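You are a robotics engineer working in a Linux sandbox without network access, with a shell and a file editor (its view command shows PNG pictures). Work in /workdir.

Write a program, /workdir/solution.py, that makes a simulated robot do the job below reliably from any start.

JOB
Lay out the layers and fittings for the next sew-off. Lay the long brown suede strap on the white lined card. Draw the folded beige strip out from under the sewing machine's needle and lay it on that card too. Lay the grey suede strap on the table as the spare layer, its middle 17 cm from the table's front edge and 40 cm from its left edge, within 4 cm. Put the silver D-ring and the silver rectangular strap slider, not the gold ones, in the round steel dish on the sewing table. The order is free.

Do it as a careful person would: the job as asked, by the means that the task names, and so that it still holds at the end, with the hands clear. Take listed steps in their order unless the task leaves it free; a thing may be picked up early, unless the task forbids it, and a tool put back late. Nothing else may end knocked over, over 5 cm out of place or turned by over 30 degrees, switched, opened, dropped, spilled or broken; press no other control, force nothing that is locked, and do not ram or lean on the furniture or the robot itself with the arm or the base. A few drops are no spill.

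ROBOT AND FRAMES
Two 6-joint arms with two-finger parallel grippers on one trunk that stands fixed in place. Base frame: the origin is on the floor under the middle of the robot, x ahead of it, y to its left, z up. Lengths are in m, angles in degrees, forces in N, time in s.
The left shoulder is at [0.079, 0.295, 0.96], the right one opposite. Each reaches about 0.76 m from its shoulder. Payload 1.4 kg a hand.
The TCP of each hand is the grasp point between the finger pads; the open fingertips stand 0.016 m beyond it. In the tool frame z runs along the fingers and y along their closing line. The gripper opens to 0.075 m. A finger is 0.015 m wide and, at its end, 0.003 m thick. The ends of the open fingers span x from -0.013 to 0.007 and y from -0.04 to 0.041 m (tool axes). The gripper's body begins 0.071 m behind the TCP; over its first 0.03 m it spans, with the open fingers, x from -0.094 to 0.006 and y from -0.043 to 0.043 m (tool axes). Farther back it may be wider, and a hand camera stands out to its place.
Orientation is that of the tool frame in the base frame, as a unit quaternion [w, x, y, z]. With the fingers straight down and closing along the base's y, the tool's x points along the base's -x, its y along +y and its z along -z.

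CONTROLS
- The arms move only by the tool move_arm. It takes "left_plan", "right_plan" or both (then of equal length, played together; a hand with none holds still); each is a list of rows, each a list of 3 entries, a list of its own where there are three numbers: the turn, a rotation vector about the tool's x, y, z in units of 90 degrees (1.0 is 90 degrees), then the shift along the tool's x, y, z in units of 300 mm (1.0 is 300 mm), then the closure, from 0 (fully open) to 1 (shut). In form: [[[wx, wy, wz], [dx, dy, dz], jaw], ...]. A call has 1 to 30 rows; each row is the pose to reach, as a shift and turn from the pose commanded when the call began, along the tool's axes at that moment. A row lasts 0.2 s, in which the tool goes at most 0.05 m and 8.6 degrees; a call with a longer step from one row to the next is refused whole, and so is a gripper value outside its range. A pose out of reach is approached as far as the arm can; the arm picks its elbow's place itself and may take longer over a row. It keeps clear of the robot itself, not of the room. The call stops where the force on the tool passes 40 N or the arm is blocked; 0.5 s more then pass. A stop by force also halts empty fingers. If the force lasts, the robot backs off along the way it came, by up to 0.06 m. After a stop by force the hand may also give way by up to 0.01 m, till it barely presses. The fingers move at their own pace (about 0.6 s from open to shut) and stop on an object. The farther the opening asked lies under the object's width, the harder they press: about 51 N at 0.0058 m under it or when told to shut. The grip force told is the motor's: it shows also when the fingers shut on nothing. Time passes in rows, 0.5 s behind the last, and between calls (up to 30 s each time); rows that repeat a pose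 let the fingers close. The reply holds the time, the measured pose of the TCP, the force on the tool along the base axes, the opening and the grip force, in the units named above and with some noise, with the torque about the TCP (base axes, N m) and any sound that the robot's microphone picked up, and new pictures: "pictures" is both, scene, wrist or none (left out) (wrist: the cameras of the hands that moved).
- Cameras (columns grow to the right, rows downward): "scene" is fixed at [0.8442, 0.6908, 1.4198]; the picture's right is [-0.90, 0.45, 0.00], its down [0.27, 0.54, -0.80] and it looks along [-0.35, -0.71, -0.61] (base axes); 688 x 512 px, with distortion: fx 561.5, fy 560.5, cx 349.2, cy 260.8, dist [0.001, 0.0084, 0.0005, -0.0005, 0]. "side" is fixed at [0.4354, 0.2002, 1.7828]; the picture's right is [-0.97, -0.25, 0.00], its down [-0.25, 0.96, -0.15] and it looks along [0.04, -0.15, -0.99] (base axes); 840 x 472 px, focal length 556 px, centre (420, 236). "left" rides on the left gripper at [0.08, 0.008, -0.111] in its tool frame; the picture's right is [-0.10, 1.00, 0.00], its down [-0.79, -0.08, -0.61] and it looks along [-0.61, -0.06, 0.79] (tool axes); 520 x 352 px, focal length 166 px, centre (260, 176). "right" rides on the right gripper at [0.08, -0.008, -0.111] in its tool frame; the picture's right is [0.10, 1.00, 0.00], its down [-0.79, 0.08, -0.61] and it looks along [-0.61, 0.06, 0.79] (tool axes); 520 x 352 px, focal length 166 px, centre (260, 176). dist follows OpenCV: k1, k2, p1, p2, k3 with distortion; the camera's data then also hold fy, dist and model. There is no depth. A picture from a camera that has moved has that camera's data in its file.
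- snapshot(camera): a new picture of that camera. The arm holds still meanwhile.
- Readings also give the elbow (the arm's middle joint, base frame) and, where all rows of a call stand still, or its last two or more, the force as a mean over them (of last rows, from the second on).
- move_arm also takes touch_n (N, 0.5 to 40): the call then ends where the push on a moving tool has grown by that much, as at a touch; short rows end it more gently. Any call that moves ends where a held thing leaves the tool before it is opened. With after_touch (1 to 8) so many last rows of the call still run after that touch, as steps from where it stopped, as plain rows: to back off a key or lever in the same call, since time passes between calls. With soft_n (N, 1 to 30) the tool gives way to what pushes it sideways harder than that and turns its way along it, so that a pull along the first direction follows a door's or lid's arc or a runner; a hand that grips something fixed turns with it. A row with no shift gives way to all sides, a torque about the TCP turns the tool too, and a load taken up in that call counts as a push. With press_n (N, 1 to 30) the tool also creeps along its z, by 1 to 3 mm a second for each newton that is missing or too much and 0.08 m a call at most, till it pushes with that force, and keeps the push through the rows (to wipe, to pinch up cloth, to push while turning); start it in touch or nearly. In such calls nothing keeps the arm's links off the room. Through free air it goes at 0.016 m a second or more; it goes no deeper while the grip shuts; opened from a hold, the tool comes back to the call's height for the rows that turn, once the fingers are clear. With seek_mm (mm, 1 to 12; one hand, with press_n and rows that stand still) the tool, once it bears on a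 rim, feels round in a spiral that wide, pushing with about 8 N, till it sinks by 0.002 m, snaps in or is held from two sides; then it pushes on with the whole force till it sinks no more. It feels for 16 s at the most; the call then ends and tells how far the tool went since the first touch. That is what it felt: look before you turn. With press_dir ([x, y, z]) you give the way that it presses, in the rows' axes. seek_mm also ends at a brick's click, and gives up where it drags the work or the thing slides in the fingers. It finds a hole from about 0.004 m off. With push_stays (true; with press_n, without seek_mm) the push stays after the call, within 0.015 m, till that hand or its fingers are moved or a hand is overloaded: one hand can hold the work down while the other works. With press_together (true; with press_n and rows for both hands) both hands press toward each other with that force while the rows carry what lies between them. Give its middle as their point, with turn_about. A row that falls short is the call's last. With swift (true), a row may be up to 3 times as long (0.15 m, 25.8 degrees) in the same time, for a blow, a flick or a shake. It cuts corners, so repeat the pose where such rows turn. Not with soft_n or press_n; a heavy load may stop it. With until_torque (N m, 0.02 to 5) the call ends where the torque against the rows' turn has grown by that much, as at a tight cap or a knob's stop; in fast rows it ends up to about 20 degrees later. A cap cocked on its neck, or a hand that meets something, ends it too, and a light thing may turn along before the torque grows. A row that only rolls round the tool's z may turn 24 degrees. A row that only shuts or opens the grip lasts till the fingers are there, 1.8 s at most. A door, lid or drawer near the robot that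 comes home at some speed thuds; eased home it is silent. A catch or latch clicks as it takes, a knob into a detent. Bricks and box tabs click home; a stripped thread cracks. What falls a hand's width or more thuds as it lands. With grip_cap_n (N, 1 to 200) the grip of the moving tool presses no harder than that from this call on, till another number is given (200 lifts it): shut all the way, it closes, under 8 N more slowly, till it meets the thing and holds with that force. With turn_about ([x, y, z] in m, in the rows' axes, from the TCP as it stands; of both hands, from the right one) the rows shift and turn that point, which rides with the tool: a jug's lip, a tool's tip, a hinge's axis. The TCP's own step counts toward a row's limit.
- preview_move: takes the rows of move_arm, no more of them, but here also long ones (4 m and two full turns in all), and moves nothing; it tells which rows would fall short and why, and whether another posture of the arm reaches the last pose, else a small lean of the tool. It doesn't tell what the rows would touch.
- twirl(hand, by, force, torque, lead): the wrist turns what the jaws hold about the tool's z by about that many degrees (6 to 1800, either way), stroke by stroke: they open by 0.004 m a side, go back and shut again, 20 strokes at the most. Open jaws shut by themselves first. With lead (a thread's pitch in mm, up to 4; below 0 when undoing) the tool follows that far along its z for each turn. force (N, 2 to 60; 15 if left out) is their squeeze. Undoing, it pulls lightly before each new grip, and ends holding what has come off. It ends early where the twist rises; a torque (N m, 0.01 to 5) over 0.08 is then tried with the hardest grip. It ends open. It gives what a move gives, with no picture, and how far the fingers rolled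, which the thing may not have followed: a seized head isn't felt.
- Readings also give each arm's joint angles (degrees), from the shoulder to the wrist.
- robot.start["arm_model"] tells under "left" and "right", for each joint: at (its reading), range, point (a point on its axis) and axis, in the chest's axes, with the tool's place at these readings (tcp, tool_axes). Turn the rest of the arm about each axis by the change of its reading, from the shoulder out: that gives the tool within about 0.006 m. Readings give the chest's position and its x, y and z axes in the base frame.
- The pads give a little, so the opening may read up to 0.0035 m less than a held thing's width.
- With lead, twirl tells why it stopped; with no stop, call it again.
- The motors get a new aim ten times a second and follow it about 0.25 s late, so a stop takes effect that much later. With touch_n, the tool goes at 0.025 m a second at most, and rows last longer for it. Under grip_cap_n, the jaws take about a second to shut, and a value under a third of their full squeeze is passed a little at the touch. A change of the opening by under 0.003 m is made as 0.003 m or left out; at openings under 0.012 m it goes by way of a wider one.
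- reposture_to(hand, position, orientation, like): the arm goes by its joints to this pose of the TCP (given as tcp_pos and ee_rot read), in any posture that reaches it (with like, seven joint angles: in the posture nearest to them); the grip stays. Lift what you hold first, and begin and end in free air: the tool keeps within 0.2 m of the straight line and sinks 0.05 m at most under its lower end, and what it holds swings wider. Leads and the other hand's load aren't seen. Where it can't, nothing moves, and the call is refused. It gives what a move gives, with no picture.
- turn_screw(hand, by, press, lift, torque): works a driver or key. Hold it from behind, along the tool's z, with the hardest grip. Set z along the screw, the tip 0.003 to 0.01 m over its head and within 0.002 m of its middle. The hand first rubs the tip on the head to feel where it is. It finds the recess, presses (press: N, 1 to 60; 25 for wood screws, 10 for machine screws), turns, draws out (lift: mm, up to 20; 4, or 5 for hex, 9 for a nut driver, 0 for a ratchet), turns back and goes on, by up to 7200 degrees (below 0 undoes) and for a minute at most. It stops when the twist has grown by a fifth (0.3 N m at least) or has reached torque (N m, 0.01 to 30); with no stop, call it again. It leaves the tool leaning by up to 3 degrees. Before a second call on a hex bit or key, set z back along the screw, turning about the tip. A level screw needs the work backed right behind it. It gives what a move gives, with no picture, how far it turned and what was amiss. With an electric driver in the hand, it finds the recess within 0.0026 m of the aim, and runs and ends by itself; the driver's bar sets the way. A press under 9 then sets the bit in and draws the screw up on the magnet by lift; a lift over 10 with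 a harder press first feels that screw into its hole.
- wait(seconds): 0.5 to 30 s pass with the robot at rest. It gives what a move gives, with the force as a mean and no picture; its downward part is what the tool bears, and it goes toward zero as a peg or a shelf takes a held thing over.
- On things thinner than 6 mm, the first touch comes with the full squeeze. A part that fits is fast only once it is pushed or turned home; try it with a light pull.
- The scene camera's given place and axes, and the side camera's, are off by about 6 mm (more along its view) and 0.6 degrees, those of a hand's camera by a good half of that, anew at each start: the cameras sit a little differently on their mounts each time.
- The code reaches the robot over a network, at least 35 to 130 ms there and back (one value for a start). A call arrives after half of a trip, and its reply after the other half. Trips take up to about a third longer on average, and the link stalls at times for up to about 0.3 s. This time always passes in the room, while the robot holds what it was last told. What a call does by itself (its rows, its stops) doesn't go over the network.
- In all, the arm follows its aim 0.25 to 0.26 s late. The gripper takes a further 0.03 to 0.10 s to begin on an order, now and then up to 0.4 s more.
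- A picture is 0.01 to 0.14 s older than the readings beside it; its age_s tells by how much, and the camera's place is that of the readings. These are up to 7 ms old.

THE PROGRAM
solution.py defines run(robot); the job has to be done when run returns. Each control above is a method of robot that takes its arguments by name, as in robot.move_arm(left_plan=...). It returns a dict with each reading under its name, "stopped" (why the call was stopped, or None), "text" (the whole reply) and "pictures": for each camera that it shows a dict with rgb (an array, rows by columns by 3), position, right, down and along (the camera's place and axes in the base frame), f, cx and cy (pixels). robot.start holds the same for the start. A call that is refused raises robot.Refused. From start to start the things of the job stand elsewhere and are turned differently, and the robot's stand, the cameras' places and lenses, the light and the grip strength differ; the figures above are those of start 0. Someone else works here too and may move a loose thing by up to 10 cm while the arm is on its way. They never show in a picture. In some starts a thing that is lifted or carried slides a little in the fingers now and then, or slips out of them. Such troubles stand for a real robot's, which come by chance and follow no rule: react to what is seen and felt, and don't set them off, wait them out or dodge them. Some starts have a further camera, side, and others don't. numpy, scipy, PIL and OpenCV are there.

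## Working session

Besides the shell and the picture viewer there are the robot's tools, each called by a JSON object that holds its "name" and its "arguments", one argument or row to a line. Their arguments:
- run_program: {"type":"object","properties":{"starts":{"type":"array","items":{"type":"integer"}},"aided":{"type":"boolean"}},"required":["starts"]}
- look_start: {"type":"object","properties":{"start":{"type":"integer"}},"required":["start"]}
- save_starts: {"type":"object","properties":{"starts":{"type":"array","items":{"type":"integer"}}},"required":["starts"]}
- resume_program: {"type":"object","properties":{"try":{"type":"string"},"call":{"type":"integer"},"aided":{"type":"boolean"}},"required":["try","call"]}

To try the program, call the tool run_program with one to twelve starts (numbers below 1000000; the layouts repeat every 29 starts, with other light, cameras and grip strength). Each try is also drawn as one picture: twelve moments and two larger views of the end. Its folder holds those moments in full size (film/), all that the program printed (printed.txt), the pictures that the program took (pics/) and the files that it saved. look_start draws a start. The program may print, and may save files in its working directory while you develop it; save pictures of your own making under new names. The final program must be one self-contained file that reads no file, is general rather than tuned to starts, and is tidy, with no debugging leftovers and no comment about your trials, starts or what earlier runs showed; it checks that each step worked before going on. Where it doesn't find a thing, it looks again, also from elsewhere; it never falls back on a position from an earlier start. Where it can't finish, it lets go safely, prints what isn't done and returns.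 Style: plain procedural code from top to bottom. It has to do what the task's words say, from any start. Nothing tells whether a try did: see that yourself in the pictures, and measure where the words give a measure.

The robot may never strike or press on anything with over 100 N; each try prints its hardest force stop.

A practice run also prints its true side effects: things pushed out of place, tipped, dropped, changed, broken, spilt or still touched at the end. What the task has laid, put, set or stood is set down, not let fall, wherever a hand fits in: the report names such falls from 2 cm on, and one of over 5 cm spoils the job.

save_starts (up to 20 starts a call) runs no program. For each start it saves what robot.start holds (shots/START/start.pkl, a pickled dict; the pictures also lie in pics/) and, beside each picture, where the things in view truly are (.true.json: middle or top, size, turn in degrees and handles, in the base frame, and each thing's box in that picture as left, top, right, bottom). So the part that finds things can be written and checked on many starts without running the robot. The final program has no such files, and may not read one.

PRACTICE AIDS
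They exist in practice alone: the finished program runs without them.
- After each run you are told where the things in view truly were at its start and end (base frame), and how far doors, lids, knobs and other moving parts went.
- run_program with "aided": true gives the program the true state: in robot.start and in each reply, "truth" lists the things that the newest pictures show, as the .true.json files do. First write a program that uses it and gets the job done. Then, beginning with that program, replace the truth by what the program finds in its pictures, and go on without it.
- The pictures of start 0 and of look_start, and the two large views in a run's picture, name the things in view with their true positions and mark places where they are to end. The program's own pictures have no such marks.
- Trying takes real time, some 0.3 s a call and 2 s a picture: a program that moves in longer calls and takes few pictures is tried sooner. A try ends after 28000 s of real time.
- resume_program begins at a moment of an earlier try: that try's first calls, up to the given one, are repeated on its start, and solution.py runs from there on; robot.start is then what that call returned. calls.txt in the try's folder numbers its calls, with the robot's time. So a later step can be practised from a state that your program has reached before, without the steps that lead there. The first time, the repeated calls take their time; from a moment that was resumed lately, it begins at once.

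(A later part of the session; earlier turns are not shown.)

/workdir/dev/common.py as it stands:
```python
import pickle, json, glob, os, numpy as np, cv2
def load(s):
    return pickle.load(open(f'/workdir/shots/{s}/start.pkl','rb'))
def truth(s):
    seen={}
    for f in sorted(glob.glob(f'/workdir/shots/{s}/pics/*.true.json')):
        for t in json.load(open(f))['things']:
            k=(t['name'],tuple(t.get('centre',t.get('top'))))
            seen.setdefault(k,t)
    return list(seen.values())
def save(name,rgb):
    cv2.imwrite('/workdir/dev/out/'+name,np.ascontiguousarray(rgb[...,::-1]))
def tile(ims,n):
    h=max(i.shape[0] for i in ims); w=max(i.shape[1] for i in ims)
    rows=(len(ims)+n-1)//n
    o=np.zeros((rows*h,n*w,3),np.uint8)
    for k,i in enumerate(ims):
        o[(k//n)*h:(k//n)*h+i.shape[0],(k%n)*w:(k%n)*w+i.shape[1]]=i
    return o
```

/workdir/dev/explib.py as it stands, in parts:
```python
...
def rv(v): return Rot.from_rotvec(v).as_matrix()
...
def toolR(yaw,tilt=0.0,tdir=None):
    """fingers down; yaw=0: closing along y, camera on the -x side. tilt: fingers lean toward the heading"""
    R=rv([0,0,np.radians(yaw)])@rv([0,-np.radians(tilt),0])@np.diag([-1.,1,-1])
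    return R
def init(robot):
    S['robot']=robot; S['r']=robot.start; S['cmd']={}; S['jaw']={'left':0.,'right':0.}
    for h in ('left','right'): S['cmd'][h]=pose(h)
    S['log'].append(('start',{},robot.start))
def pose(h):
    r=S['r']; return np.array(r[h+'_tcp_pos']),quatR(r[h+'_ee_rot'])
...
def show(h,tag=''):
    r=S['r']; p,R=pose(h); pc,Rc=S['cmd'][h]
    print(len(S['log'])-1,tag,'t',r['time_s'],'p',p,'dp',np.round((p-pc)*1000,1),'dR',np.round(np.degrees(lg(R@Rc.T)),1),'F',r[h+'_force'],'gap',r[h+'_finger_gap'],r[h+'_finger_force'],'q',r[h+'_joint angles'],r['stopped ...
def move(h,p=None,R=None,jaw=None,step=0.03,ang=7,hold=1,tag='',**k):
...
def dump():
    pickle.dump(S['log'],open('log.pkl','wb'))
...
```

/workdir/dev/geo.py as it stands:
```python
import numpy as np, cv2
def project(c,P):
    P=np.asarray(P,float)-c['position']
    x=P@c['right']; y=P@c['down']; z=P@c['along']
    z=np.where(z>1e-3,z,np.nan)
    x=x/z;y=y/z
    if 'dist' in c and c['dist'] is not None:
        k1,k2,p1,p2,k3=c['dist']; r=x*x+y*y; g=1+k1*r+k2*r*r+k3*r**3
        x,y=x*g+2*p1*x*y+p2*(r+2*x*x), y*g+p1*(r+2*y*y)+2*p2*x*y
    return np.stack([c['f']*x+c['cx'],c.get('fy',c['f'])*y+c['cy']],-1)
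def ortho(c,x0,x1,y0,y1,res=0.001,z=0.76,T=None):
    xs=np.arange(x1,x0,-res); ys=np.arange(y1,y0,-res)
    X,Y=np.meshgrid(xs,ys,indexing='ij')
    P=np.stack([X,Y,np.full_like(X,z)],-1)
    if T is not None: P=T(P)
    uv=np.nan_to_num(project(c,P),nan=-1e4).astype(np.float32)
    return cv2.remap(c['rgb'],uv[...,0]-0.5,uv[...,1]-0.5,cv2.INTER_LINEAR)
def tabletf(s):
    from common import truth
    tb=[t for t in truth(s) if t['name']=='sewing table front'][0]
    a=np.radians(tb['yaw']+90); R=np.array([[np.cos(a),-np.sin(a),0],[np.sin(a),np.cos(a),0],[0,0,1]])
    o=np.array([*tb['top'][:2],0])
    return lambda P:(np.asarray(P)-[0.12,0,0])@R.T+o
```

View /workdir/runs/003_start0/film.png

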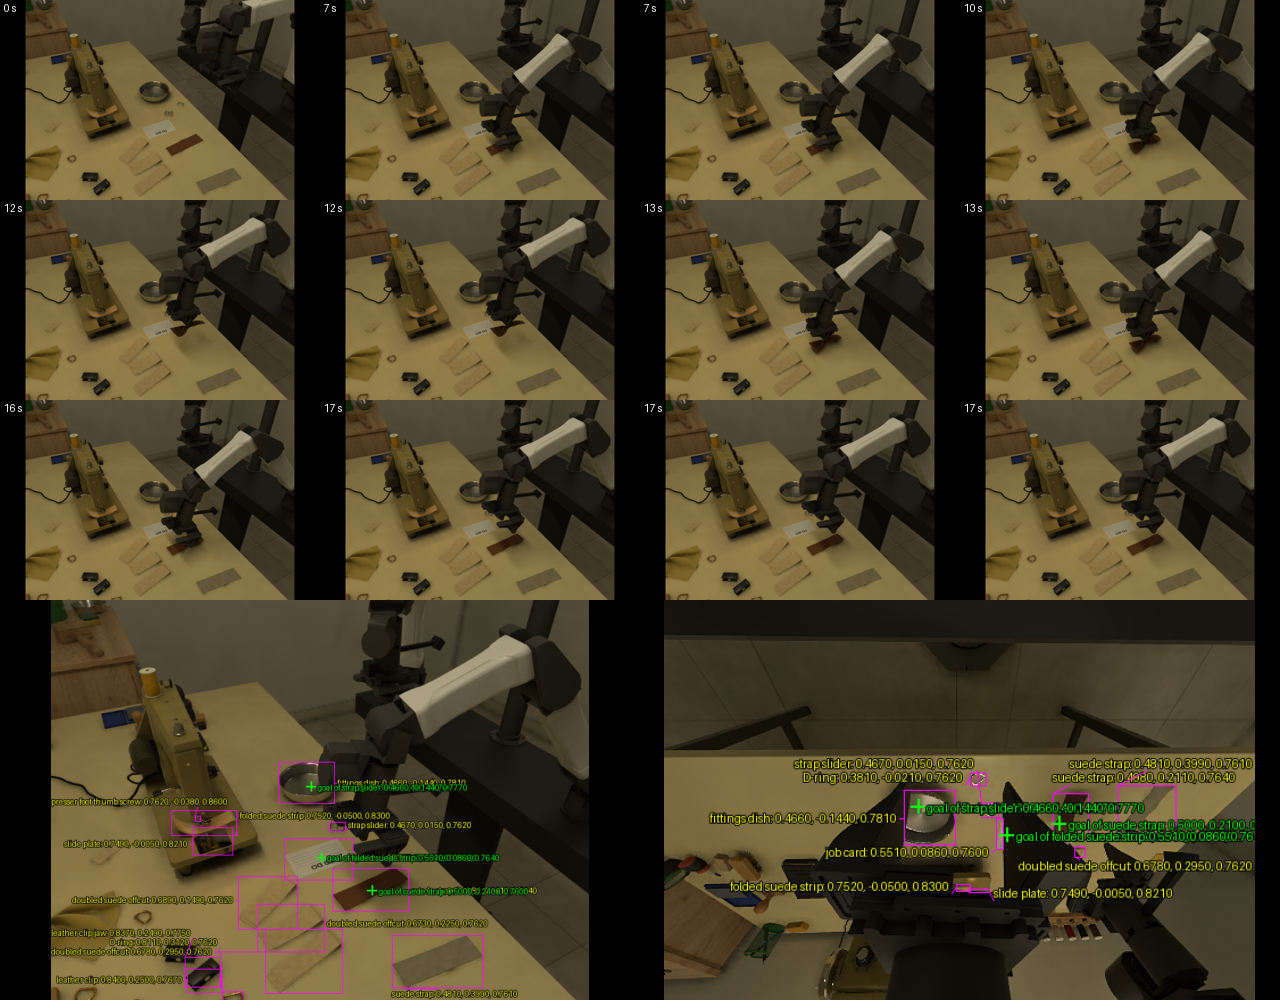

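View /workdir/dev/out/w.png

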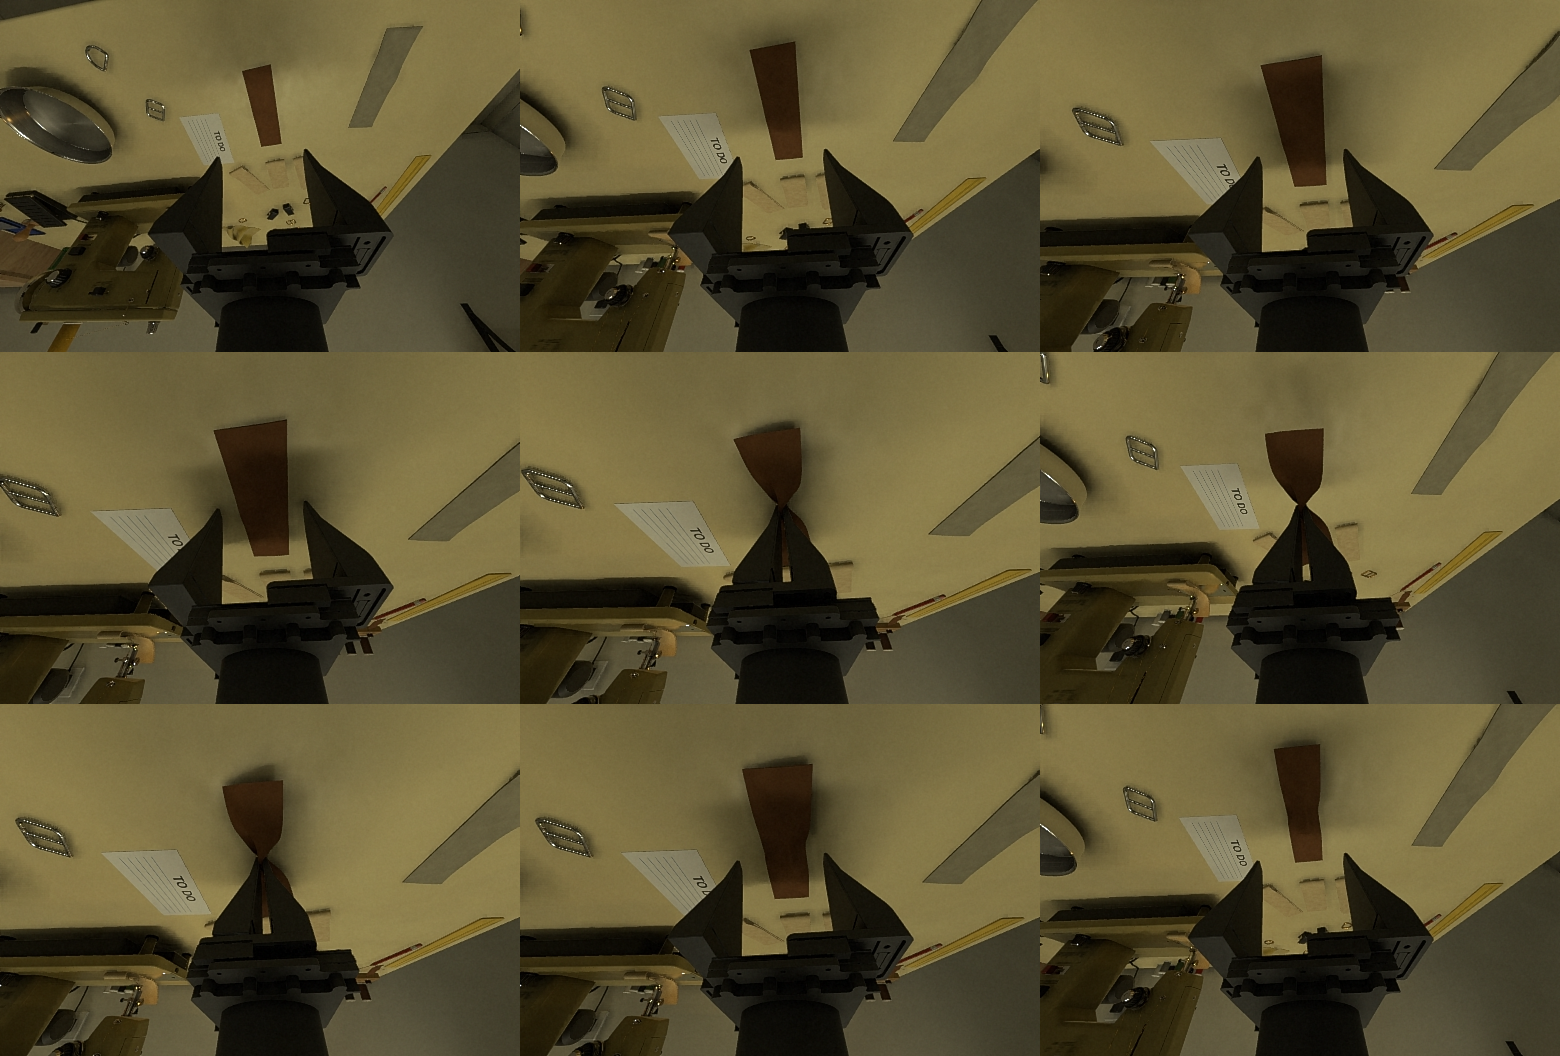

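```bash
cd /workdir/dev; cat > e2.py <<'E'
def run(robot):
    init(robot)
    try:
        for h,sg in (('left',1),('right',-1)):
            p0,R0=pose(h)
            b=np.array([0.06,0.3*sg])
            for (az,r,z,tilt,roll) in [(0,0.36,0.98,0,0),(0,0.42,0.88,0,0),(-20,0.42,0.86,0,40),(-20,0.42,0.86,0,-40),(-20,0.40,0.86,0,-85),(-30,0.45,0.86,10,0),(-30,0.40,0.86,0,70),(-25,0.5,0.88,25,0),(-25,0.54,0.90,40,0),(-10,0.46,0.9,10,20),(-35,0.46,0.9,10,-20),(-10,0.40,0.95,0,0)]:
                a=np.radians(az*sg)
                p=[b[0]+r*np.cos(a),b[1]+r*np.sin(a),z]
                R=toolR(az*sg,tilt)@rv([0,0,np.radians(roll)])
                move(h,p,R,pictures='wrist',step=0.045,ang=8)
            move(h,[0.3,0.42*sg,1.0],toolR(20*sg),step=0.045)
    finally:
        dump()
E
cat explib.py e2.py > ../solution.py
```

```text
(no output)
```

{"name": "run_program", "arguments": {
  "starts": [1,3,10],
  "aided": true
}}

```text
start 1: the program ran to its end; ended at 55 s after 26 calls; force stops 0; side effects: none; picture: runs/004_start1/film.png
truly, at the start (base frame, m): suede strap middle [0.5, 0.21, 0.761], its own corners [[0.424, 0.227, 0.763], [0.427, 0.182, 0.761], [0.576, 0.193, 0.761], [0.573, 0.238, 0.763]], 100% lying open; job card middle [0.461, 0.071, 0.76], turned -52.0 degrees; folded suede strip middle [0.752, -0.05, 0.83], its own corners [[0.807, -0.031, 0.859], [0.807, -0.069, 0.859], [0.805, -0.069, 0.861], [0.805, -0.032, 0.861]], 45% lying open; suede strap middle [0.481, 0.399, 0.761], its own corners [[0.408, 0.427, 0.763], [0.404, 0.382, 0.761], [0.553, 0.37, 0.761], [0.557, 0.415, 0.763]], 100% lying open; sewing table front top [0.46, -0.15, 0.76], turned -90.0 degrees; D-ring middle [0.507, -0.076, 0.762], turned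 -89.0 degrees; fittings dish middle [0.531, -0.426, 0.781], turned -161.0 degrees; strap slider middle [0.556, -0.268, 0.762], turned -37.0 degrees; stitch length dial middle [0.702, -0.272, 0.972], turned to 200.0 degrees (shut 0.0, open 250.0); zigzag slider middle [0.701, -0.15, 1.001], slid to 0.0 (shut 0.0, open 0.036); reverse button middle [0.705, -0.272, 0.917], slid to -0.0 (shut 0.0, open 0.007); power switch middle [0.705, -0.282, 0.882], slid to 0.02 (shut 0.0, open 0.02); drop feed knob middle [0.693, -0.255, 0.832], turned to 0.0 degrees (shut 0.0, open 90.0); thread tension dial middle [0.71, -0.088, 0.926], turned to -0.0 degrees (shut 0.0, open 240.0); bobbin winder latch middle [0.729, -0.274, 1.051], slid to 0.0 (shut 0.0, open 0.008); sewing machine middle [0.755, -0.154, 0.925], turned -90.0 degrees
truly, at the end (base frame, m): suede strap middle [0.5, 0.21, 0.761], its own corners [[0.424, 0.227, 0.763], [0.427, 0.182, 0.761], [0.576, 0.193, 0.761], [0.573, 0.238, 0.763]], 100% lying open; job card middle [0.461, 0.071, 0.76], turned -52.0 degrees; folded suede strip middle [0.752, -0.05, 0.83], its own corners [[0.807, -0.031, 0.859], [0.807, -0.069, 0.859], [0.805, -0.069, 0.861], [0.805, -0.032, 0.861]], 45% lying open; suede strap middle [0.481, 0.399, 0.761], its own corners [[0.408, 0.427, 0.763], [0.404, 0.382, 0.761], [0.553, 0.37, 0.761], [0.557, 0.415, 0.763]], 100% lying open; sewing table front top [0.46, -0.15, 0.76], turned -90.0 degrees; D-ring middle [0.507, -0.076, 0.762], turned -89.0 degrees; fittings dish middle [0.531, -0.426, 0.781], turned -161.0 degrees; strap slider middle [0.556, -0.268, 0.762], turned -37.0 degrees; stitch length dial middle [0.702, -0.272, 0.972], turned to 200.0 degrees (shut 0.0, open 250.0); reverse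 button middle [0.705, -0.272, 0.917], slid to -0.0 (shut 0.0, open 0.007); power switch middle [0.705, -0.282, 0.882], slid to 0.02 (shut 0.0, open 0.02)
truly, parts that move: stitch length dial turns from 0 (shut) to 250 (open) degrees: 200 at the start, 200 to 200 on the way, 200 at the end; zigzag slider slides from 0 (shut) to 36 (open) mm: 0 at the start, 0 to 0 on the way, 0 at the end; reverse button slides from 0 (shut) to 7 (open) mm: -0 at the start, -0 to -0 on the way, -0 at the end; power switch slides from 0 (shut) to 20 (open) mm: 20 at the start, 20 to 20 on the way, 20 at the end; drop feed knob turns from 0 (shut) to 90 (open) degrees: 0 at the start, 0 to 0 on the way, 0 at the end; thread tension dial turns from 0 (shut) to 240 (open) degrees: -0 at the start, -0 to -0 on the way, -0 at the end; bobbin winder latch slides from 0 (shut) to 8 (open) mm: 0 at the start, 0 to 0 on the way, 0 at the end; leather clip jaw turns from 0 (shut) to 28 (open) degrees: -0 at the start, -0 to -0 on the way, -0 at the end
0.4413 0.0355 0.9055] dp [ 4.5 -0.7  5.5] dR [-0.5 -0.6 -0.4] F [1.3, -0.1, 0.3] gap 0.0749 0.1 q [32.9, 45.4, 0.0, 57.4, 66.4, 89.5, 17.7] 
12  t 25.7 p [0.4563 0.2269 0.9498] dp [ 2.4 -3.6 -0.2] dR [-0.4 -0.8  0. ] F [-5.2, 1.3, -1.4] gap 0.0749 0.0 q [10.3, 41.1, 0.0, 55.4, 82.7, 89.7, 0.3] 
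13  t 27.7 p [0.2992 0.421  0.9968] dp [-0.8  1.  -3.2] dR [0.2 0.  0.3] F [4.2, 0.8, 1.2] gap 0.0749 0.0 q [-25.7, 8.7, 0.0, 91.3, 79.9, 90.3, -5.5] 
14  t 29.1 p [ 0.4198 -0.2992  0.9825] dp [-0.2  0.8  2.5] dR [-0.1 -0.8  0. ] F [-5.4, 0.9, -2.1] gap 0.0749 0.0 q [0.2, 29.6, 0.0, 66.5, 83.1, 90.1, 0.1] 
15  t 30.5 p [ 0.4805 -0.2986  0.884 ] dp [0.5 1.4 4. ] dR [-0.1 -0.3  0.1] F [-6.9, -0.6, -1.1] gap 0.0749 0.1 q [0.2, 46.5, 0.0, 61.2, 72.0, 90.1, 0.1] 
16  t 32.1 p [ 0.4529 -0.1562  0.8593] dp [-1.8  0.2 -0.7] dR [-0.1  0.4  0.3] F [2.2, -0.6, -1.1] gap 0.0749 0.0 q [16.5, 45.1, 0.0, 69.5, 65.8, 90.0, 36.2] 
17  t 35.1 p [ 0.4548 -0.1583  0.8544] dp [ 0.1 -1.9 -5.6] dR [-0.3  0.8 -0.7] F [5.5, 1.4, -0.4] gap 0.0749 0.1 q [23.3, 46.1, 0.0, 68.8, 65.9, 89.9, -36.0] 
18  t 37.1 p [ 0.435  -0.1649  0.8555] dp [-0.9 -1.7 -4.5] dR [-0.2  0.6 -0.4] F [8.1, 3.1, -1.4] gap 0.0749 0.0 q [26.0, 34.5, 0.0, 88.3, 58.0, 89.9, -78.6] 
19  t 40.1 p [ 0.4478 -0.076   0.8633] dp [-1.9 -1.   3.3] dR [0.3 0.1 0.4] F [-5.5, -3.6, -0.5] gap 0.0749 0.0 q [29.9, 43.2, 0.0, 70.8, 55.9, 89.6, -0.4] 
20  t 42.7 p [ 0.4056 -0.1007  0.8539] dp [-0.8 -0.7 -6.1] dR [-0.7  0.4  0.7] F [2.3, 1.8, -1.5] gap 0.0749 0.1 q [24.5, 37.1, 0.0, 84.3, 59.3, 90.5, 63.8] 
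21  t 45.3 p [ 0.5108 -0.0896  0.8844] dp [-2.4 -0.9  4.4] dR [-0.2 -0.1 -0.5] F [-5.0, -3.4, -1.6] gap 0.0749 0.0 q [25.1, 39.4, 0.0, 74.2, 41.4, 90.5, 0.4] 
22  t 46.5 p [ 0.5474 -0.0727  0.8943] dp [-2.  -0.9 -5.7] dR [-0.3  1.3 -0.2] F [3.7, 3.0, -0.3] gap 0.0749 0.1 q [25.0, 36.6, 0.0, 81.5, 23.2, 90.0, 0.2] 
23  t 48.5 p [ 0.5127 -0.219   0.9038] dp [-0.3  1.1  3.8] dR [-0.2 -0.7  0.6] F [-4.8, 0.0, -0.5] gap 0.0749 0.1 q [8.4, 44.2, 0.0, 59.9, 65.2, 89.9, 17.8] 
24  t 51.1 p [ 0.4358 -0.035   0.9018] dp [-1.   1.2  1.8] dR [ 0.5 -0.2 -0.4] F [-6.1, -4.6, -1.6] gap 0.0749 0.0 q [36.9, 44.4, 0.0, 60.0, 65.1, 90.2, -17.7] 
25  t 53.1 p [ 0.4563 -0.2283  0.9543] dp [2.4 2.2 4.3] dR [ 0.  -1.4  0.4] F [-5.8, -1.3, -2.6] gap 0.0749 0.0 q [10.4, 40.4, 0.0, 55.5, 82.8, 90.2, 0.0] 
26  t 55.1 p [ 0.3036 -0.4228  1.0002] dp [ 3.6 -2.8  0.2] dR [-0.2 -0.1 -0. ] F [4.4, -2.4, 1.6] gap 0.0749 0.1 q [-25.7, 9.8, 0.0, 89.4, 80.8, 90.2, -5.7]

start 3: the program ran to its end; ended at 57 s after 26 calls; force stops 0; side effects: none; picture: runs/004_start3/film.png
truly, at the start (base frame, m): suede strap middle [0.45, 0.21, 0.761], its own corners [[0.374, 0.227, 0.763], [0.377, 0.182, 0.761], [0.526, 0.193, 0.761], [0.523, 0.238, 0.763]], 100% lying open; job card middle [0.425, -0.006, 0.76], turned -53.0 degrees; folded suede strip middle [0.702, -0.05, 0.83], its own corners [[0.757, -0.031, 0.859], [0.757, -0.069, 0.859], [0.755, -0.069, 0.861], [0.755, -0.032, 0.861]], 45% lying open; suede strap middle [0.431, 0.399, 0.761], its own corners [[0.358, 0.427, 0.763], [0.354, 0.382, 0.761], [0.503, 0.37, 0.761], [0.507, 0.415, 0.763]], 100% lying open; sewing table front top [0.41, -0.15, 0.76], turned -90.0 degrees; D-ring middle [0.344, -0.162, 0.762], turned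 -164.0 degrees; fittings dish middle [0.488, -0.346, 0.781], turned 83.0 degrees; strap slider middle [0.429, -0.225, 0.762], turned -70.0 degrees; zigzag slider middle [0.651, -0.15, 1.001], slid to 0.0 (shut 0.0, open 0.036); thread tension dial middle [0.66, -0.088, 0.926], turned to -0.0 degrees (shut 0.0, open 240.0); stitch length dial middle [0.652, -0.272, 0.972], turned to 200.0 degrees (shut 0.0, open 250.0); reverse button middle [0.655, -0.272, 0.917], slid to -0.0 (shut 0.0, open 0.007); drop feed knob middle [0.643, -0.255, 0.832], turned to 0.0 degrees (shut 0.0, open 90.0); power switch middle [0.655, -0.282, 0.882], slid to 0.02 (shut 0.0, open 0.02); bobbin winder latch middle [0.679, -0.274, 1.051], slid to 0.0 (shut 0.0, open 0.008); sewing machine middle [0.705, -0.154, 0.925], turned -90.0 degrees
truly, at the end (base frame, m): suede strap middle [0.45, 0.21, 0.761], its own corners [[0.374, 0.227, 0.763], [0.377, 0.182, 0.761], [0.526, 0.193, 0.761], [0.523, 0.238, 0.763]], 100% lying open; job card middle [0.425, -0.006, 0.76], turned -53.0 degrees; folded suede strip middle [0.702, -0.05, 0.83], its own corners [[0.757, -0.031, 0.859], [0.757, -0.069, 0.859], [0.755, -0.069, 0.861], [0.755, -0.032, 0.861]], 45% lying open; suede strap middle [0.431, 0.399, 0.761], its own corners [[0.358, 0.427, 0.763], [0.354, 0.382, 0.761], [0.503, 0.37, 0.761], [0.507, 0.415, 0.763]], 100% lying open; sewing table front top [0.41, -0.15, 0.76], turned -90.0 degrees; D-ring middle [0.344, -0.162, 0.762], turned -164.0 degrees; fittings dish middle [0.488, -0.346, 0.781], turned 83.0 degrees; strap slider middle [0.429, -0.225, 0.762], turned -70.0 degrees; stitch length dial middle [0.652, -0.272, 0.972], turned to 200.0 degrees (shut 0.0, open 250.0); reverse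 button middle [0.655, -0.272, 0.917], slid to -0.0 (shut 0.0, open 0.007); power switch middle [0.655, -0.282, 0.882], slid to 0.02 (shut 0.0, open 0.02); hand wheel middle [0.7, -0.343, 0.99], turned to -0.0 degrees (shut 0.0, open 360.0); bobbin winder latch middle [0.679, -0.274, 1.051], slid to 0.0 (shut 0.0, open 0.008); drop feed knob middle [0.643, -0.255, 0.832], turned to 0.0 degrees (shut 0.0, open 90.0); doubled suede offcut middle [0.628, 0.295, 0.762], its own corners [[0.69, 0.332, 0.761], [0.7, 0.293, 0.761], [0.689, 0.287, 0.762], [0.681, 0.326, 0.762]], 56% lying open; speed pedal middle [0.658, -0.51, 0.793], turned to -0.0 degrees (shut 0.0, open 10.0)
truly, parts that move: zigzag slider slides from 0 (shut) to 36 (open) mm: 0 at the start, 0 to 0 on the way, 0 at the end; thread tension dial turns from 0 (shut) to 240 (open) degrees: -0 at the start, -0 to -0 on the way, -0 at the end; stitch length dial turns from 0 (shut) to 250 (open) degrees: 200 at the start, 200 to 200 on the way, 200 at the end; reverse button slides from 0 (shut) to 7 (open) mm: -0 at the start, -0 to -0 on the way, -0 at the end; drop feed knob turns from 0 (shut) to 90 (open) degrees: 0 at the start, 0 to 0 on the way, 0 at the end; power switch slides from 0 (shut) to 20 (open) mm: 20 at the start, 20 to 20 on the way, 20 at the end; bobbin winder latch slides from 0 (shut) to 8 (open) mm: 0 at the start, 0 to 0 on the way, 0 at the end; leather clip jaw turns from 0 (shut) to 28 (open) degrees: -0 at the start, -0 to -0 on the way, -0 at the end
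11  t 24.5 p [0.4376 0.036  0.9038] dp [ 0.8 -0.2  3.8] dR [-0.1 -0.5 -0.2] F [2.0, -1.4, 1.0] gap 0.075 0.1 q [33.2, 44.7, 0.0, 59.1, 65.8, 89.8, 18.0] 
12  t 26.3 p [0.4551 0.2295 0.9508] dp [ 1.2 -1.   0.8] dR [-0.4 -0.7  0. ] F [-3.7, 1.1, -1.2] gap 0.075 0.0 q [10.0, 40.7, 0.0, 55.9, 82.7, 89.7, -0.1] 
13  t 28.4 p [0.3027 0.4208 0.9951] dp [ 2.7  0.8 -4.9] dR [0.2 0.  0. ] F [3.4, 1.3, 1.3] gap 0.075 0.0 q [-25.5, 9.4, 0.0, 90.9, 79.7, 90.2, -5.4] 
14  t 30.2 p [ 0.4201 -0.2983  0.9825] dp [0.1 1.7 2.5] dR [-0.1 -0.3 -0.2] F [-7.0, 0.5, -2.9] gap 0.075 0.1 q [0.3, 30.2, 0.0, 65.7, 83.8, 90.1, 0.5] 
15  t 31.6 p [ 0.4776 -0.2965  0.8825] dp [-2.4  3.5  2.5] dR [-0.1  0.3 -0.1] F [-6.3, -0.5, -0.8] gap 0.075 0.0 q [0.4, 46.4, 0.0, 61.8, 72.1, 90.1, 0.6] 
16  t 33.3 p [ 0.454  -0.1525  0.8596] dp [-0.7  3.9 -0.4] dR [-0.1  0.5  0.1] F [9.0, 3.0, 0.5] gap 0.075 0.1 q [16.9, 45.7, 0.0, 68.3, 66.5, 90.0, 36.8] 
17  t 36.5 p [ 0.4536 -0.1582  0.8547] dp [-1.1 -1.8 -5.3] dR [-0.4  0.7 -0.7] F [0.2, -1.4, -1.6] gap 0.075 0.1 q [23.4, 45.8, 0.0, 69.3, 65.7, 90.1, -35.9] 
18  t 38.6 p [ 0.4353 -0.1636  0.856 ] dp [-0.6 -0.4 -4. ] dR [-0.5  0.7 -0.5] F [4.6, 1.7, 0.6] gap 0.075 0.1 q [26.2, 34.7, 0.0, 87.7, 58.4, 90.1, -78.3] 
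19  t 41.4 p [ 0.4488 -0.0756  0.8633] dp [-0.9 -0.6  3.3] dR [0.1 0.1 0.3] F [-5.6, -3.7, -1.2] gap 0.075 0.0 q [29.9, 43.6, 0.0, 70.0, 56.4, 89.8, -0.3] 
20  t 44.1 p [ 0.4079 -0.099   0.8559] dp [ 1.5  1.  -4.1] dR [-0.2  0.2  0.4] F [4.5, 2.6, -0.6] gap 0.075 0.1 q [24.4, 37.1, 0.0, 83.8, 59.4, 90.1, 64.0] 
21  t 46.7 p [ 0.5104 -0.0889  0.8837] dp [-2.8 -0.2  3.7] dR [ 0.1  0.2 -0.4] F [-8.1, -3.4, -1.2] gap 0.075 0.1 q [25.1, 39.5, 0.0, 74.1, 41.5, 90.1, 0.5] 
22  t 48.0 p [ 0.55   -0.0701  0.892 ] dp [ 0.6  1.7 -8. ] dR [-0.3  1.1 -0.2] F [5.6, 3.4, -0.2] gap 0.075 0.0 q [25.1, 37.3, 0.0, 80.9, 22.8, 90.1, 0.3] 
23  t 50.0 p [ 0.5103 -0.2214  0.9037] dp [-2.7 -1.3  3.7] dR [-0.4 -0.3  0.2] F [-6.7, -0.7, -1.7] gap 0.075 0.0 q [8.2, 43.9, 0.0, 60.4, 65.5, 90.2, 18.0] 
24  t 52.7 p [ 0.4365 -0.0355  0.9042] dp [-0.3  0.7  4.2] dR [ 0.4 -0.4 -0.4] F [-6.0, -5.4, -1.7] gap 0.075 0.1 q [36.8, 44.4, 0.0, 59.6, 65.5, 90.2, -17.8] 
25  t 54.7 p [ 0.4536 -0.232   0.9488] dp [-0.3 -1.5 -1.2] dR [-0.3  0.3  0.4] F [-1.3, 0.5, -2.3] gap 0.075 0.1 q [9.9, 41.6, 0.0, 55.1, 83.7, 90.2, -0.4] 
26  t 56.7 p [ 0.3021 -0.4219  0.9995] dp [ 2.1 -1.9 -0.5] dR [-0.4 -0.2 -0. ] F [6.6, -2.8, 2.7] gap 0.075 0.2 q [-25.7, 9.1, 0.0, 90.2, 80.3, 90.2, -5.6]

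start 10: the program ran to its end; ended at 56 s after 26 calls; force stops 0; side effects: none; picture: runs/004_start10/film.png
truly, at the start (base frame, m): suede strap middle [0.5, 0.16, 0.761], its own corners [[0.424, 0.177, 0.763], [0.427, 0.132, 0.761], [0.576, 0.143, 0.761], [0.573, 0.188, 0.763]], 100% lying open; job card middle [0.451, 0.056, 0.76], turned -168.0 degrees; folded suede strip middle [0.752, -0.1, 0.83], its own corners [[0.807, -0.081, 0.859], [0.807, -0.119, 0.859], [0.805, -0.119, 0.861], [0.805, -0.082, 0.861]], 45% lying open; suede strap middle [0.481, 0.349, 0.761], its own corners [[0.408, 0.377, 0.763], [0.404, 0.332, 0.761], [0.553, 0.32, 0.761], [0.557, 0.365, 0.763]], 100% lying open; sewing table front top [0.46, -0.2, 0.76], turned -90.0 degrees; D-ring middle [0.381, -0.111, 0.762], turned -179.0 degrees; fittings dish middle [0.528, -0.24, 0.781], turned -137.0 degrees; strap slider middle [0.404, -0.074, 0.762], turned -81.0 degrees; zigzag slider middle [0.701, -0.2, 1.001], slid to 0.0 (shut 0.0, open 0.036); thread tension dial middle [0.71, -0.138, 0.926], turned to -0.0 degrees (shut 0.0, open 240.0); stitch length dial middle [0.702, -0.322, 0.972], turned to 200.0 degrees (shut 0.0, open 250.0); doubled suede offcut middle [0.673, 0.175, 0.762], its own corners [[0.729, 0.202, 0.761], [0.733, 0.158, 0.761], [0.724, 0.159, 0.762], [0.719, 0.203, 0.762]], 55% lying open; reverse button middle [0.705, -0.322, 0.917], slid to -0.0 (shut 0.0, open 0.007); doubled suede offcut middle [0.689, 0.099, 0.762], its own corners [[0.735, 0.148, 0.761], [0.754, 0.111, 0.761], [0.749, 0.105, 0.762], [0.73, 0.143, 0.762]], 55% lying open
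truly, at the end (base frame, m): suede strap middle [0.5, 0.16, 0.761], its own corners [[0.424, 0.177, 0.763], [0.427, 0.132, 0.761], [0.576, 0.143, 0.761], [0.573, 0.188, 0.763]], 100% lying open; job card middle [0.451, 0.056, 0.76], turned -168.0 degrees; folded suede strip middle [0.752, -0.1, 0.83], its own corners [[0.807, -0.081, 0.859], [0.807, -0.119, 0.859], [0.805, -0.119, 0.861], [0.805, -0.082, 0.861]], 45% lying open; suede strap middle [0.481, 0.349, 0.761], its own corners [[0.408, 0.377, 0.763], [0.404, 0.332, 0.761], [0.553, 0.32, 0.761], [0.557, 0.365, 0.763]], 100% lying open; sewing table front top [0.46, -0.2, 0.76], turned -90.0 degrees; D-ring middle [0.381, -0.111, 0.762], turned -179.0 degrees; fittings dish middle [0.528, -0.24, 0.781], turned -137.0 degrees; strap slider middle [0.404, -0.074, 0.762], turned -81.0 degrees; stitch length dial middle [0.702, -0.322, 0.972], turned to 200.0 degrees (shut 0.0, open 250.0); reverse button middle [0.705, -0.322, 0.917], slid to -0.0 (shut 0.0, open 0.007); power switch middle [0.705, -0.332, 0.882], slid to 0.02 (shut 0.0, open 0.02); drop feed knob middle [0.693, -0.305, 0.832], turned to 0.0 degrees (shut 0.0, open 90.0); bobbin winder latch middle [0.729, -0.324, 1.051], slid to 0.0 (shut 0.0, open 0.008); hand wheel middle [0.75, -0.393, 0.99], turned to -0.0 degrees (shut 0.0, open 360.0)
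truly, parts that move: zigzag slider slides from 0 (shut) to 36 (open) mm: 0 at the start, 0 to 0 on the way, 0 at the end; thread tension dial turns from 0 (shut) to 240 (open) degrees: -0 at the start, -0 to -0 on the way, -0 at the end; stitch length dial turns from 0 (shut) to 250 (open) degrees: 200 at the start, 200 to 200 on the way, 200 at the end; reverse button slides from 0 (shut) to 7 (open) mm: -0 at the start, -0 to -0 on the way, -0 at the end; leather clip jaw turns from 0 (shut) to 28 (open) degrees: -0 at the start, -0 to -0 on the way, -0 at the end; slide plate slides from 0 (shut) to 50 (open) mm: 0 at the start, 0 to 0 on the way, 0 at the end; presser foot thumb screw turns from 0 (shut) to 90 (open) degrees: 0 at the start, 0 to 0 on the way, 0 at the end; needle bar slides from -24 (shut) to 10 (open) mm: -0 at the start, -0 to -0 on the way, -0 at the end
] 
11  t 23.9 p [0.4382 0.0367 0.9014] dp [1.4 0.5 1.4] dR [ 0.  -0.3 -0.2] F [-6.1, 3.8, -1.0] gap 0.075 0.1 q [33.1, 45.0, 0.0, 59.1, 65.6, 89.8, 17.9] 
12  t 25.7 p [0.4538 0.2287 0.9465] dp [-0.1 -1.8 -3.5] dR [-0.2  0.6  0.2] F [0.4, 0.7, 0.1] gap 0.075 0.2 q [10.1, 41.7, 0.0, 55.4, 83.4, 89.7, 0.3] 
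13  t 27.8 p [0.3043 0.4196 1.0005] dp [ 4.3 -0.4  0.5] dR [-0.1  0.1  0. ] F [4.6, 1.2, 1.9] gap 0.075 0.0 q [-25.2, 9.8, 0.0, 89.3, 81.1, 90.0, -5.3] 
14  t 29.6 p [ 0.4211 -0.2997  0.9816] dp [1.1 0.3 1.6] dR [-0.3 -0.3 -0.1] F [-6.3, 0.7, -2.7] gap 0.075 0.1 q [0.2, 30.4, 0.0, 65.5, 83.8, 90.4, 0.3] 
15  t 31.0 p [ 0.4789 -0.3005  0.8806] dp [-1.1 -0.5  0.6] dR [-0.3  0.2  0. ] F [-6.0, 0.1, -0.9] gap 0.075 0.0 q [0.1, 46.7, 0.0, 61.6, 71.8, 90.3, 0.0] 
16  t 32.6 p [ 0.4576 -0.1574  0.8588] dp [ 2.9 -1.  -1.2] dR [0.3 0.2 0.1] F [2.5, 0.2, 0.3] gap 0.075 0.0 q [16.1, 45.8, 0.0, 68.3, 66.0, 89.7, 36.0] 
17  t 35.6 p [ 0.4535 -0.1566  0.8554] dp [-1.2 -0.2 -4.6] dR [-0.2  0.6 -0.2] F [5.1, 1.9, 0.1] gap 0.075 0.0 q [23.5, 45.6, 0.0, 69.3, 65.6, 89.9, -36.3] 
18  t 37.6 p [ 0.4359 -0.164   0.8575] dp [ 0.  -0.8 -2.5] dR [-0.3  0.8 -0.5] F [3.8, 1.8, -0.3] gap 0.075 0.0 q [26.0, 34.6, 0.0, 87.5, 58.7, 89.9, -78.6] 
19  t 40.4 p [ 0.4485 -0.0769  0.862 ] dp [-1.2 -1.9  2. ] dR [0.2 0.1 0.3] F [-4.9, -2.8, -0.2] gap 0.075 0.0 q [29.8, 43.4, 0.0, 70.7, 55.8, 89.7, -0.4] 
20  t 43.0 p [ 0.4064 -0.0985  0.8562] dp [-0.   1.5 -3.8] dR [-0.4  0.4  0.7] F [3.7, 2.0, -0.8] gap 0.075 0.0 q [24.6, 37.1, 0.0, 83.8, 59.6, 90.1, 63.9] 
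21  t 45.6 p [ 0.5102 -0.0889  0.883 ] dp [-3.  -0.2  3. ] dR [-0.2  0.1 -0.3] F [-4.6, -1.8, -0.3] gap 0.075 0.1 q [25.2, 39.6, 0.0, 74.3, 41.4, 90.3, 0.3] 
22  t 46.8 p [ 0.5477 -0.0709  0.89  ] dp [ -1.7   0.9 -10. ] dR [-0.8  1.3 -0.2] F [3.7, 1.8, -0.7] gap 0.075 0.0 q [25.2, 37.3, 0.0, 81.3, 23.0, 90.4, 0.3] 
23  t 48.8 p [ 0.5129 -0.219   0.9018] dp [-0.1  1.1  1.8] dR [-0.  -0.8  0.2] F [-5.4, -0.1, -0.6] gap 0.075 0.1 q [8.3, 44.2, 0.0, 60.4, 64.6, 89.8, 18.1] 
24  t 51.5 p [ 0.4363 -0.0355  0.9022] dp [-0.5  0.7  2.2] dR [ 0.6 -0.4 -0.2] F [-3.9, -4.6, -0.6] gap 0.075 0.0 q [36.8, 44.3, 0.0, 60.2, 64.9, 90.1, -18.0] 
25  t 53.5 p [ 0.456  -0.232   0.9523] dp [ 2.1 -1.5  2.3] dR [-0.  -0.9  0.1] F [-6.8, -2.0, -1.7] gap 0.075 0.1 q [9.9, 40.7, 0.0, 55.5, 82.9, 90.2, -0.3] 
26  t 55.5 p [ 0.3039 -0.4207  0.9967] dp [ 3.9 -0.7 -3.3] dR [-0.3  0.3 -0.2] F [3.6, -1.8, 1.3] gap 0.075 0.1 q [-25.2, 9.8, 0.0, 90.2, 80.2, 90.4, -5.0]
```

```bash
cd /workdir/dev; sed -i 's/^    print(len(S/    say(len(S/' explib.py; cat >> explib.py <<'E'
def say(*a):
    print(*a,file=open('say.txt','a'))
E
cat > truepose.py <<'E'
from common import *
from geo import *
from scipy.optimize import least_squares
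from scipy.spatial.transform import Rotation as Rot
def quatR(q): return Rot.from_quat([q[1],q[2],q[3],q[0]]).as_matrix()
def moved(c,x,about):
    R=Rot.from_rotvec(x[:3]).as_matrix(); d=dict(c)
    d['position']=about+R@(c['position']-about)+x[3:6]
    for k in ('right','down','along'): d[k]=R@c[k]
    return d
def pts(t):
    if t['name']=='suede strap' : return np.array(t['corners'])
    if t['name']=='job card':
        a=np.radians(t['yaw']);u=np.array([np.cos(a),np.sin(a),0])*.0635;v=np.array([-np.sin(a),np.cos(a),0])*.038
        return np.array(t['centre'])+np.array([u+v,u-v,-u-v,-u+v])
    if t['name'] in('D-ring','strap slider'): return np.array([t['centre']])
    if t['name']=='doubled suede offcut': return np.array(t['corners'])
def fit(c,things,about):
    H,W=c['rgb'].shape[:2]
    obs=[(pts(t),np.array(t['box'],float)) for t in things if pts(t) is not None and 'box' in t and t['box'][0]>1 and t['box'][1]>1 and t['box'][2]<W-2 and t['box'][3]<H-2]
    def res(x):
        d=moved(c,x,about); r=[]
        for P,b in obs:
            uv=np.nan_to_num(project(d,P))
            if len(P)==1: r+=list(uv[0]-(b[:2]+b[2:])/2)
            else: r+=list(np.r_[uv.min(0),uv.max(0)]-b)
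        return np.r_[r,x[:3]/0.2,x[3:]/0.05]
    s=least_squares(res,np.zeros(6),loss='soft_l1')
    return s.x,len(obs),np.median(np.abs(s.fun[:-6])) if obs else 0
if __name__=='__main__':
    import sys
    L=pickle.load(open(sys.argv[1]+'/log.pkl','rb'))
    print([ (t['name'],t.get('box'),t.get('camera'),t.get('boxes')) for t in L[1][2]['truth']][:8])
E
python3 truepose.py ../runs/004_start1; ls ../runs/004_start1/pics | head -12; python3 -c "
from common import *
L=pickle.load(open('../runs/004_start1/log.pkl','rb'))
print(L[1][2]['truth'][:2]); print(L[1][2]['pictures']['left'].keys()); print(L[1][2].keys())"
```

```text
[('suede strap', None, None, None), ('job card', None, None, None), ('folded suede strip', None, None, None), ('suede strap', None, None, None), ('sewing table front', None, None, None), ('D-ring', None, None, None), ('fittings dish', None, None, None), ('strap slider', None, None, None)]
000_left.json
000_left.png
000_right.json
000_right.png
000_scene.json
000_scene.png
000_side.json
000_side.png
001_left.json
001_left.png
002_left.json
002_left.png
[{'name': 'suede strap', 'centre': [0.5, 0.21, 0.761], 'corners': [[0.576, 0.193, 0.761], [0.573, 0.238, 0.763], [0.424, 0.227, 0.763], [0.427, 0.182, 0.761]], 'top_z': 0.764, 'own_corners': [[0.424, 0.227, 0.763], [0.427, 0.182, 0.761], [0.576, 0.193, 0.761], [0.573, 0.238, 0.763]], 'lies_open': 1.0}, {'name': 'job card', 'centre': [0.461, 0.071, 0.76], 'size': [0.127, 0.076, 0.001], 'yaw': -52.0, 'tilt': 0, 'foot_top_z': [0.76, 0.761]}]
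dict_keys(['position', 'right', 'down', 'along', 'f', 'cx', 'cy', 'age_s', 'rgb'])
dict_keys(['stopped', 'text', 'time_s', 'left_tcp_pos', 'left_ee_rot', 'left_force', 'left_moment', 'left_finger_gap', 'left_finger_force', 'left_joint angles', 'left_elbow', 'right_tcp_pos', 'right_ee_rot', 'right_force', 'right_moment', 'right_finger_gap', 'right_finger_force', 'right_joint angles', 'right_elbow', "left joints allow a turn about the tool's z of", 'chest position', 'chest axes', 'truth', 'pictures'])
```

```bash
cd /workdir/dev; cat > feat.py <<'E'
from common import *
from geo import *
def feats(rgb,ref):
    l=np.log(cv2.GaussianBlur(rgb.astype(np.float32),(0,0),0.6)+4)-ref
    return np.stack([l[...,:2].mean(-1), l[...,2]-l[...,:2].mean(-1), l[...,0]-l[...,1]],-1)
if __name__=='__main__':
  for cam in ('side','scene','left','right'):
    rows=[]
    for s in range(40):
        d=load(s); c=d['pictures'][cam]; T=tabletf(s)
        o=ortho(c,0,0.25,-0.4,0.65,0.004,T=T).reshape(-1,3); o=o[o.sum(1)>120]
        if len(o)<100: continue
        ref=np.log(np.median(o,0)+4); F=feats(c['rgb'],ref)
        tr=json.load(open(f'/workdir/shots/{s}/pics/000_{cam}.true.json'))['things']
        r={'ref':np.exp(ref)-4}
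        for t in tr:
            if t['name'] in('job card','suede strap','doubled suede offcut','fittings dish'):
                b=t['box']; x=(b[0]+b[2])//2;y=(b[1]+b[3])//2
                v=np.median(F[y-2:y+3,x-2:x+3].reshape(-1,3),0)
                n=t['name']
                if n=='suede strap': n='brown' if np.linalg.norm(T([0.16,0.36,0.76])-t['centre'])<0.03 else 'grey'
                r[n]=v
        rows.append(r)
    for n in ('ref','job card','brown','grey','doubled suede offcut','fittings dish'):
        v=np.array([r[n] for r in rows if n in r])
        if len(v): print(cam,n,len(v),*[np.round(np.nanpercentile(v,p,0),2) for p in (5,50,95)])
E
python3 feat.py 2>/dev/null; python3 -c "
from feat import *
L=pickle.load(open('../runs/004_start1/log.pkl','rb'))
ims=[]
for k,h in ((1,'left'),(7,'left'),(19,'right')):
    rgb=L[k][2]['pictures'][h]['rgb']; ref=np.log(np.median(rgb[60:140,160:360].reshape(-1,3),0)+4)
    F=feats(rgb,ref)
    ims+=[rgb]+[np.repeat(np.clip(128+F[...,i:i+1]*g,0,255),3,-1).astype(np.uint8) for i,g in((1,300),(2,600))]
save('w.png',tile(ims,3))
"
```

```text
side ref 40 [118.   108.95  64.  ] [144.  125.5  76. ] [173.25 153.2   92.1 ]
side job card 40 [ 0.04  0.27 -0.08] [ 0.11  0.29 -0.07] [ 0.17  0.32 -0.05]
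side brown 40 [-0.82 -0.43  0.32] [-0.79 -0.41  0.33] [-0.73 -0.36  0.35]
side grey 40 [-0.33  0.08 -0.03] [-0.3   0.1  -0.02] [-0.24  0.12 -0.01]
side doubled suede offcut 11 [ 0.02 -0.09  0.03] [ 0.05 -0.06  0.05] [ 0.1  -0.04  0.06]
side fittings dish 40 [-0.71  0.18 -0.07] [-0.54  0.23 -0.04] [ 0.34  0.31 -0.02]
scene ref 40 [122.75 104.95  61.9 ] [142.5 125.   73. ] [169.1  148.2   88.15]
scene job card 40 [ 0.04  0.28 -0.08] [ 0.1   0.31 -0.07] [ 0.15  0.33 -0.06]
scene brown 40 [-0.82 -0.44  0.32] [-0.77 -0.39  0.33] [-0.73 -0.35  0.35]
scene grey 40 [-0.32  0.1  -0.04] [-0.27  0.12 -0.02] [-0.24  0.13 -0.01]
scene doubled suede offcut 11 [ 0.   -0.08  0.03] [ 0.03 -0.04  0.04] [ 0.1  -0.03  0.05]
scene fittings dish 40 [-0.73  0.23 -0.07] [-0.5   0.25 -0.04] [-0.1   0.29 -0.03]
```

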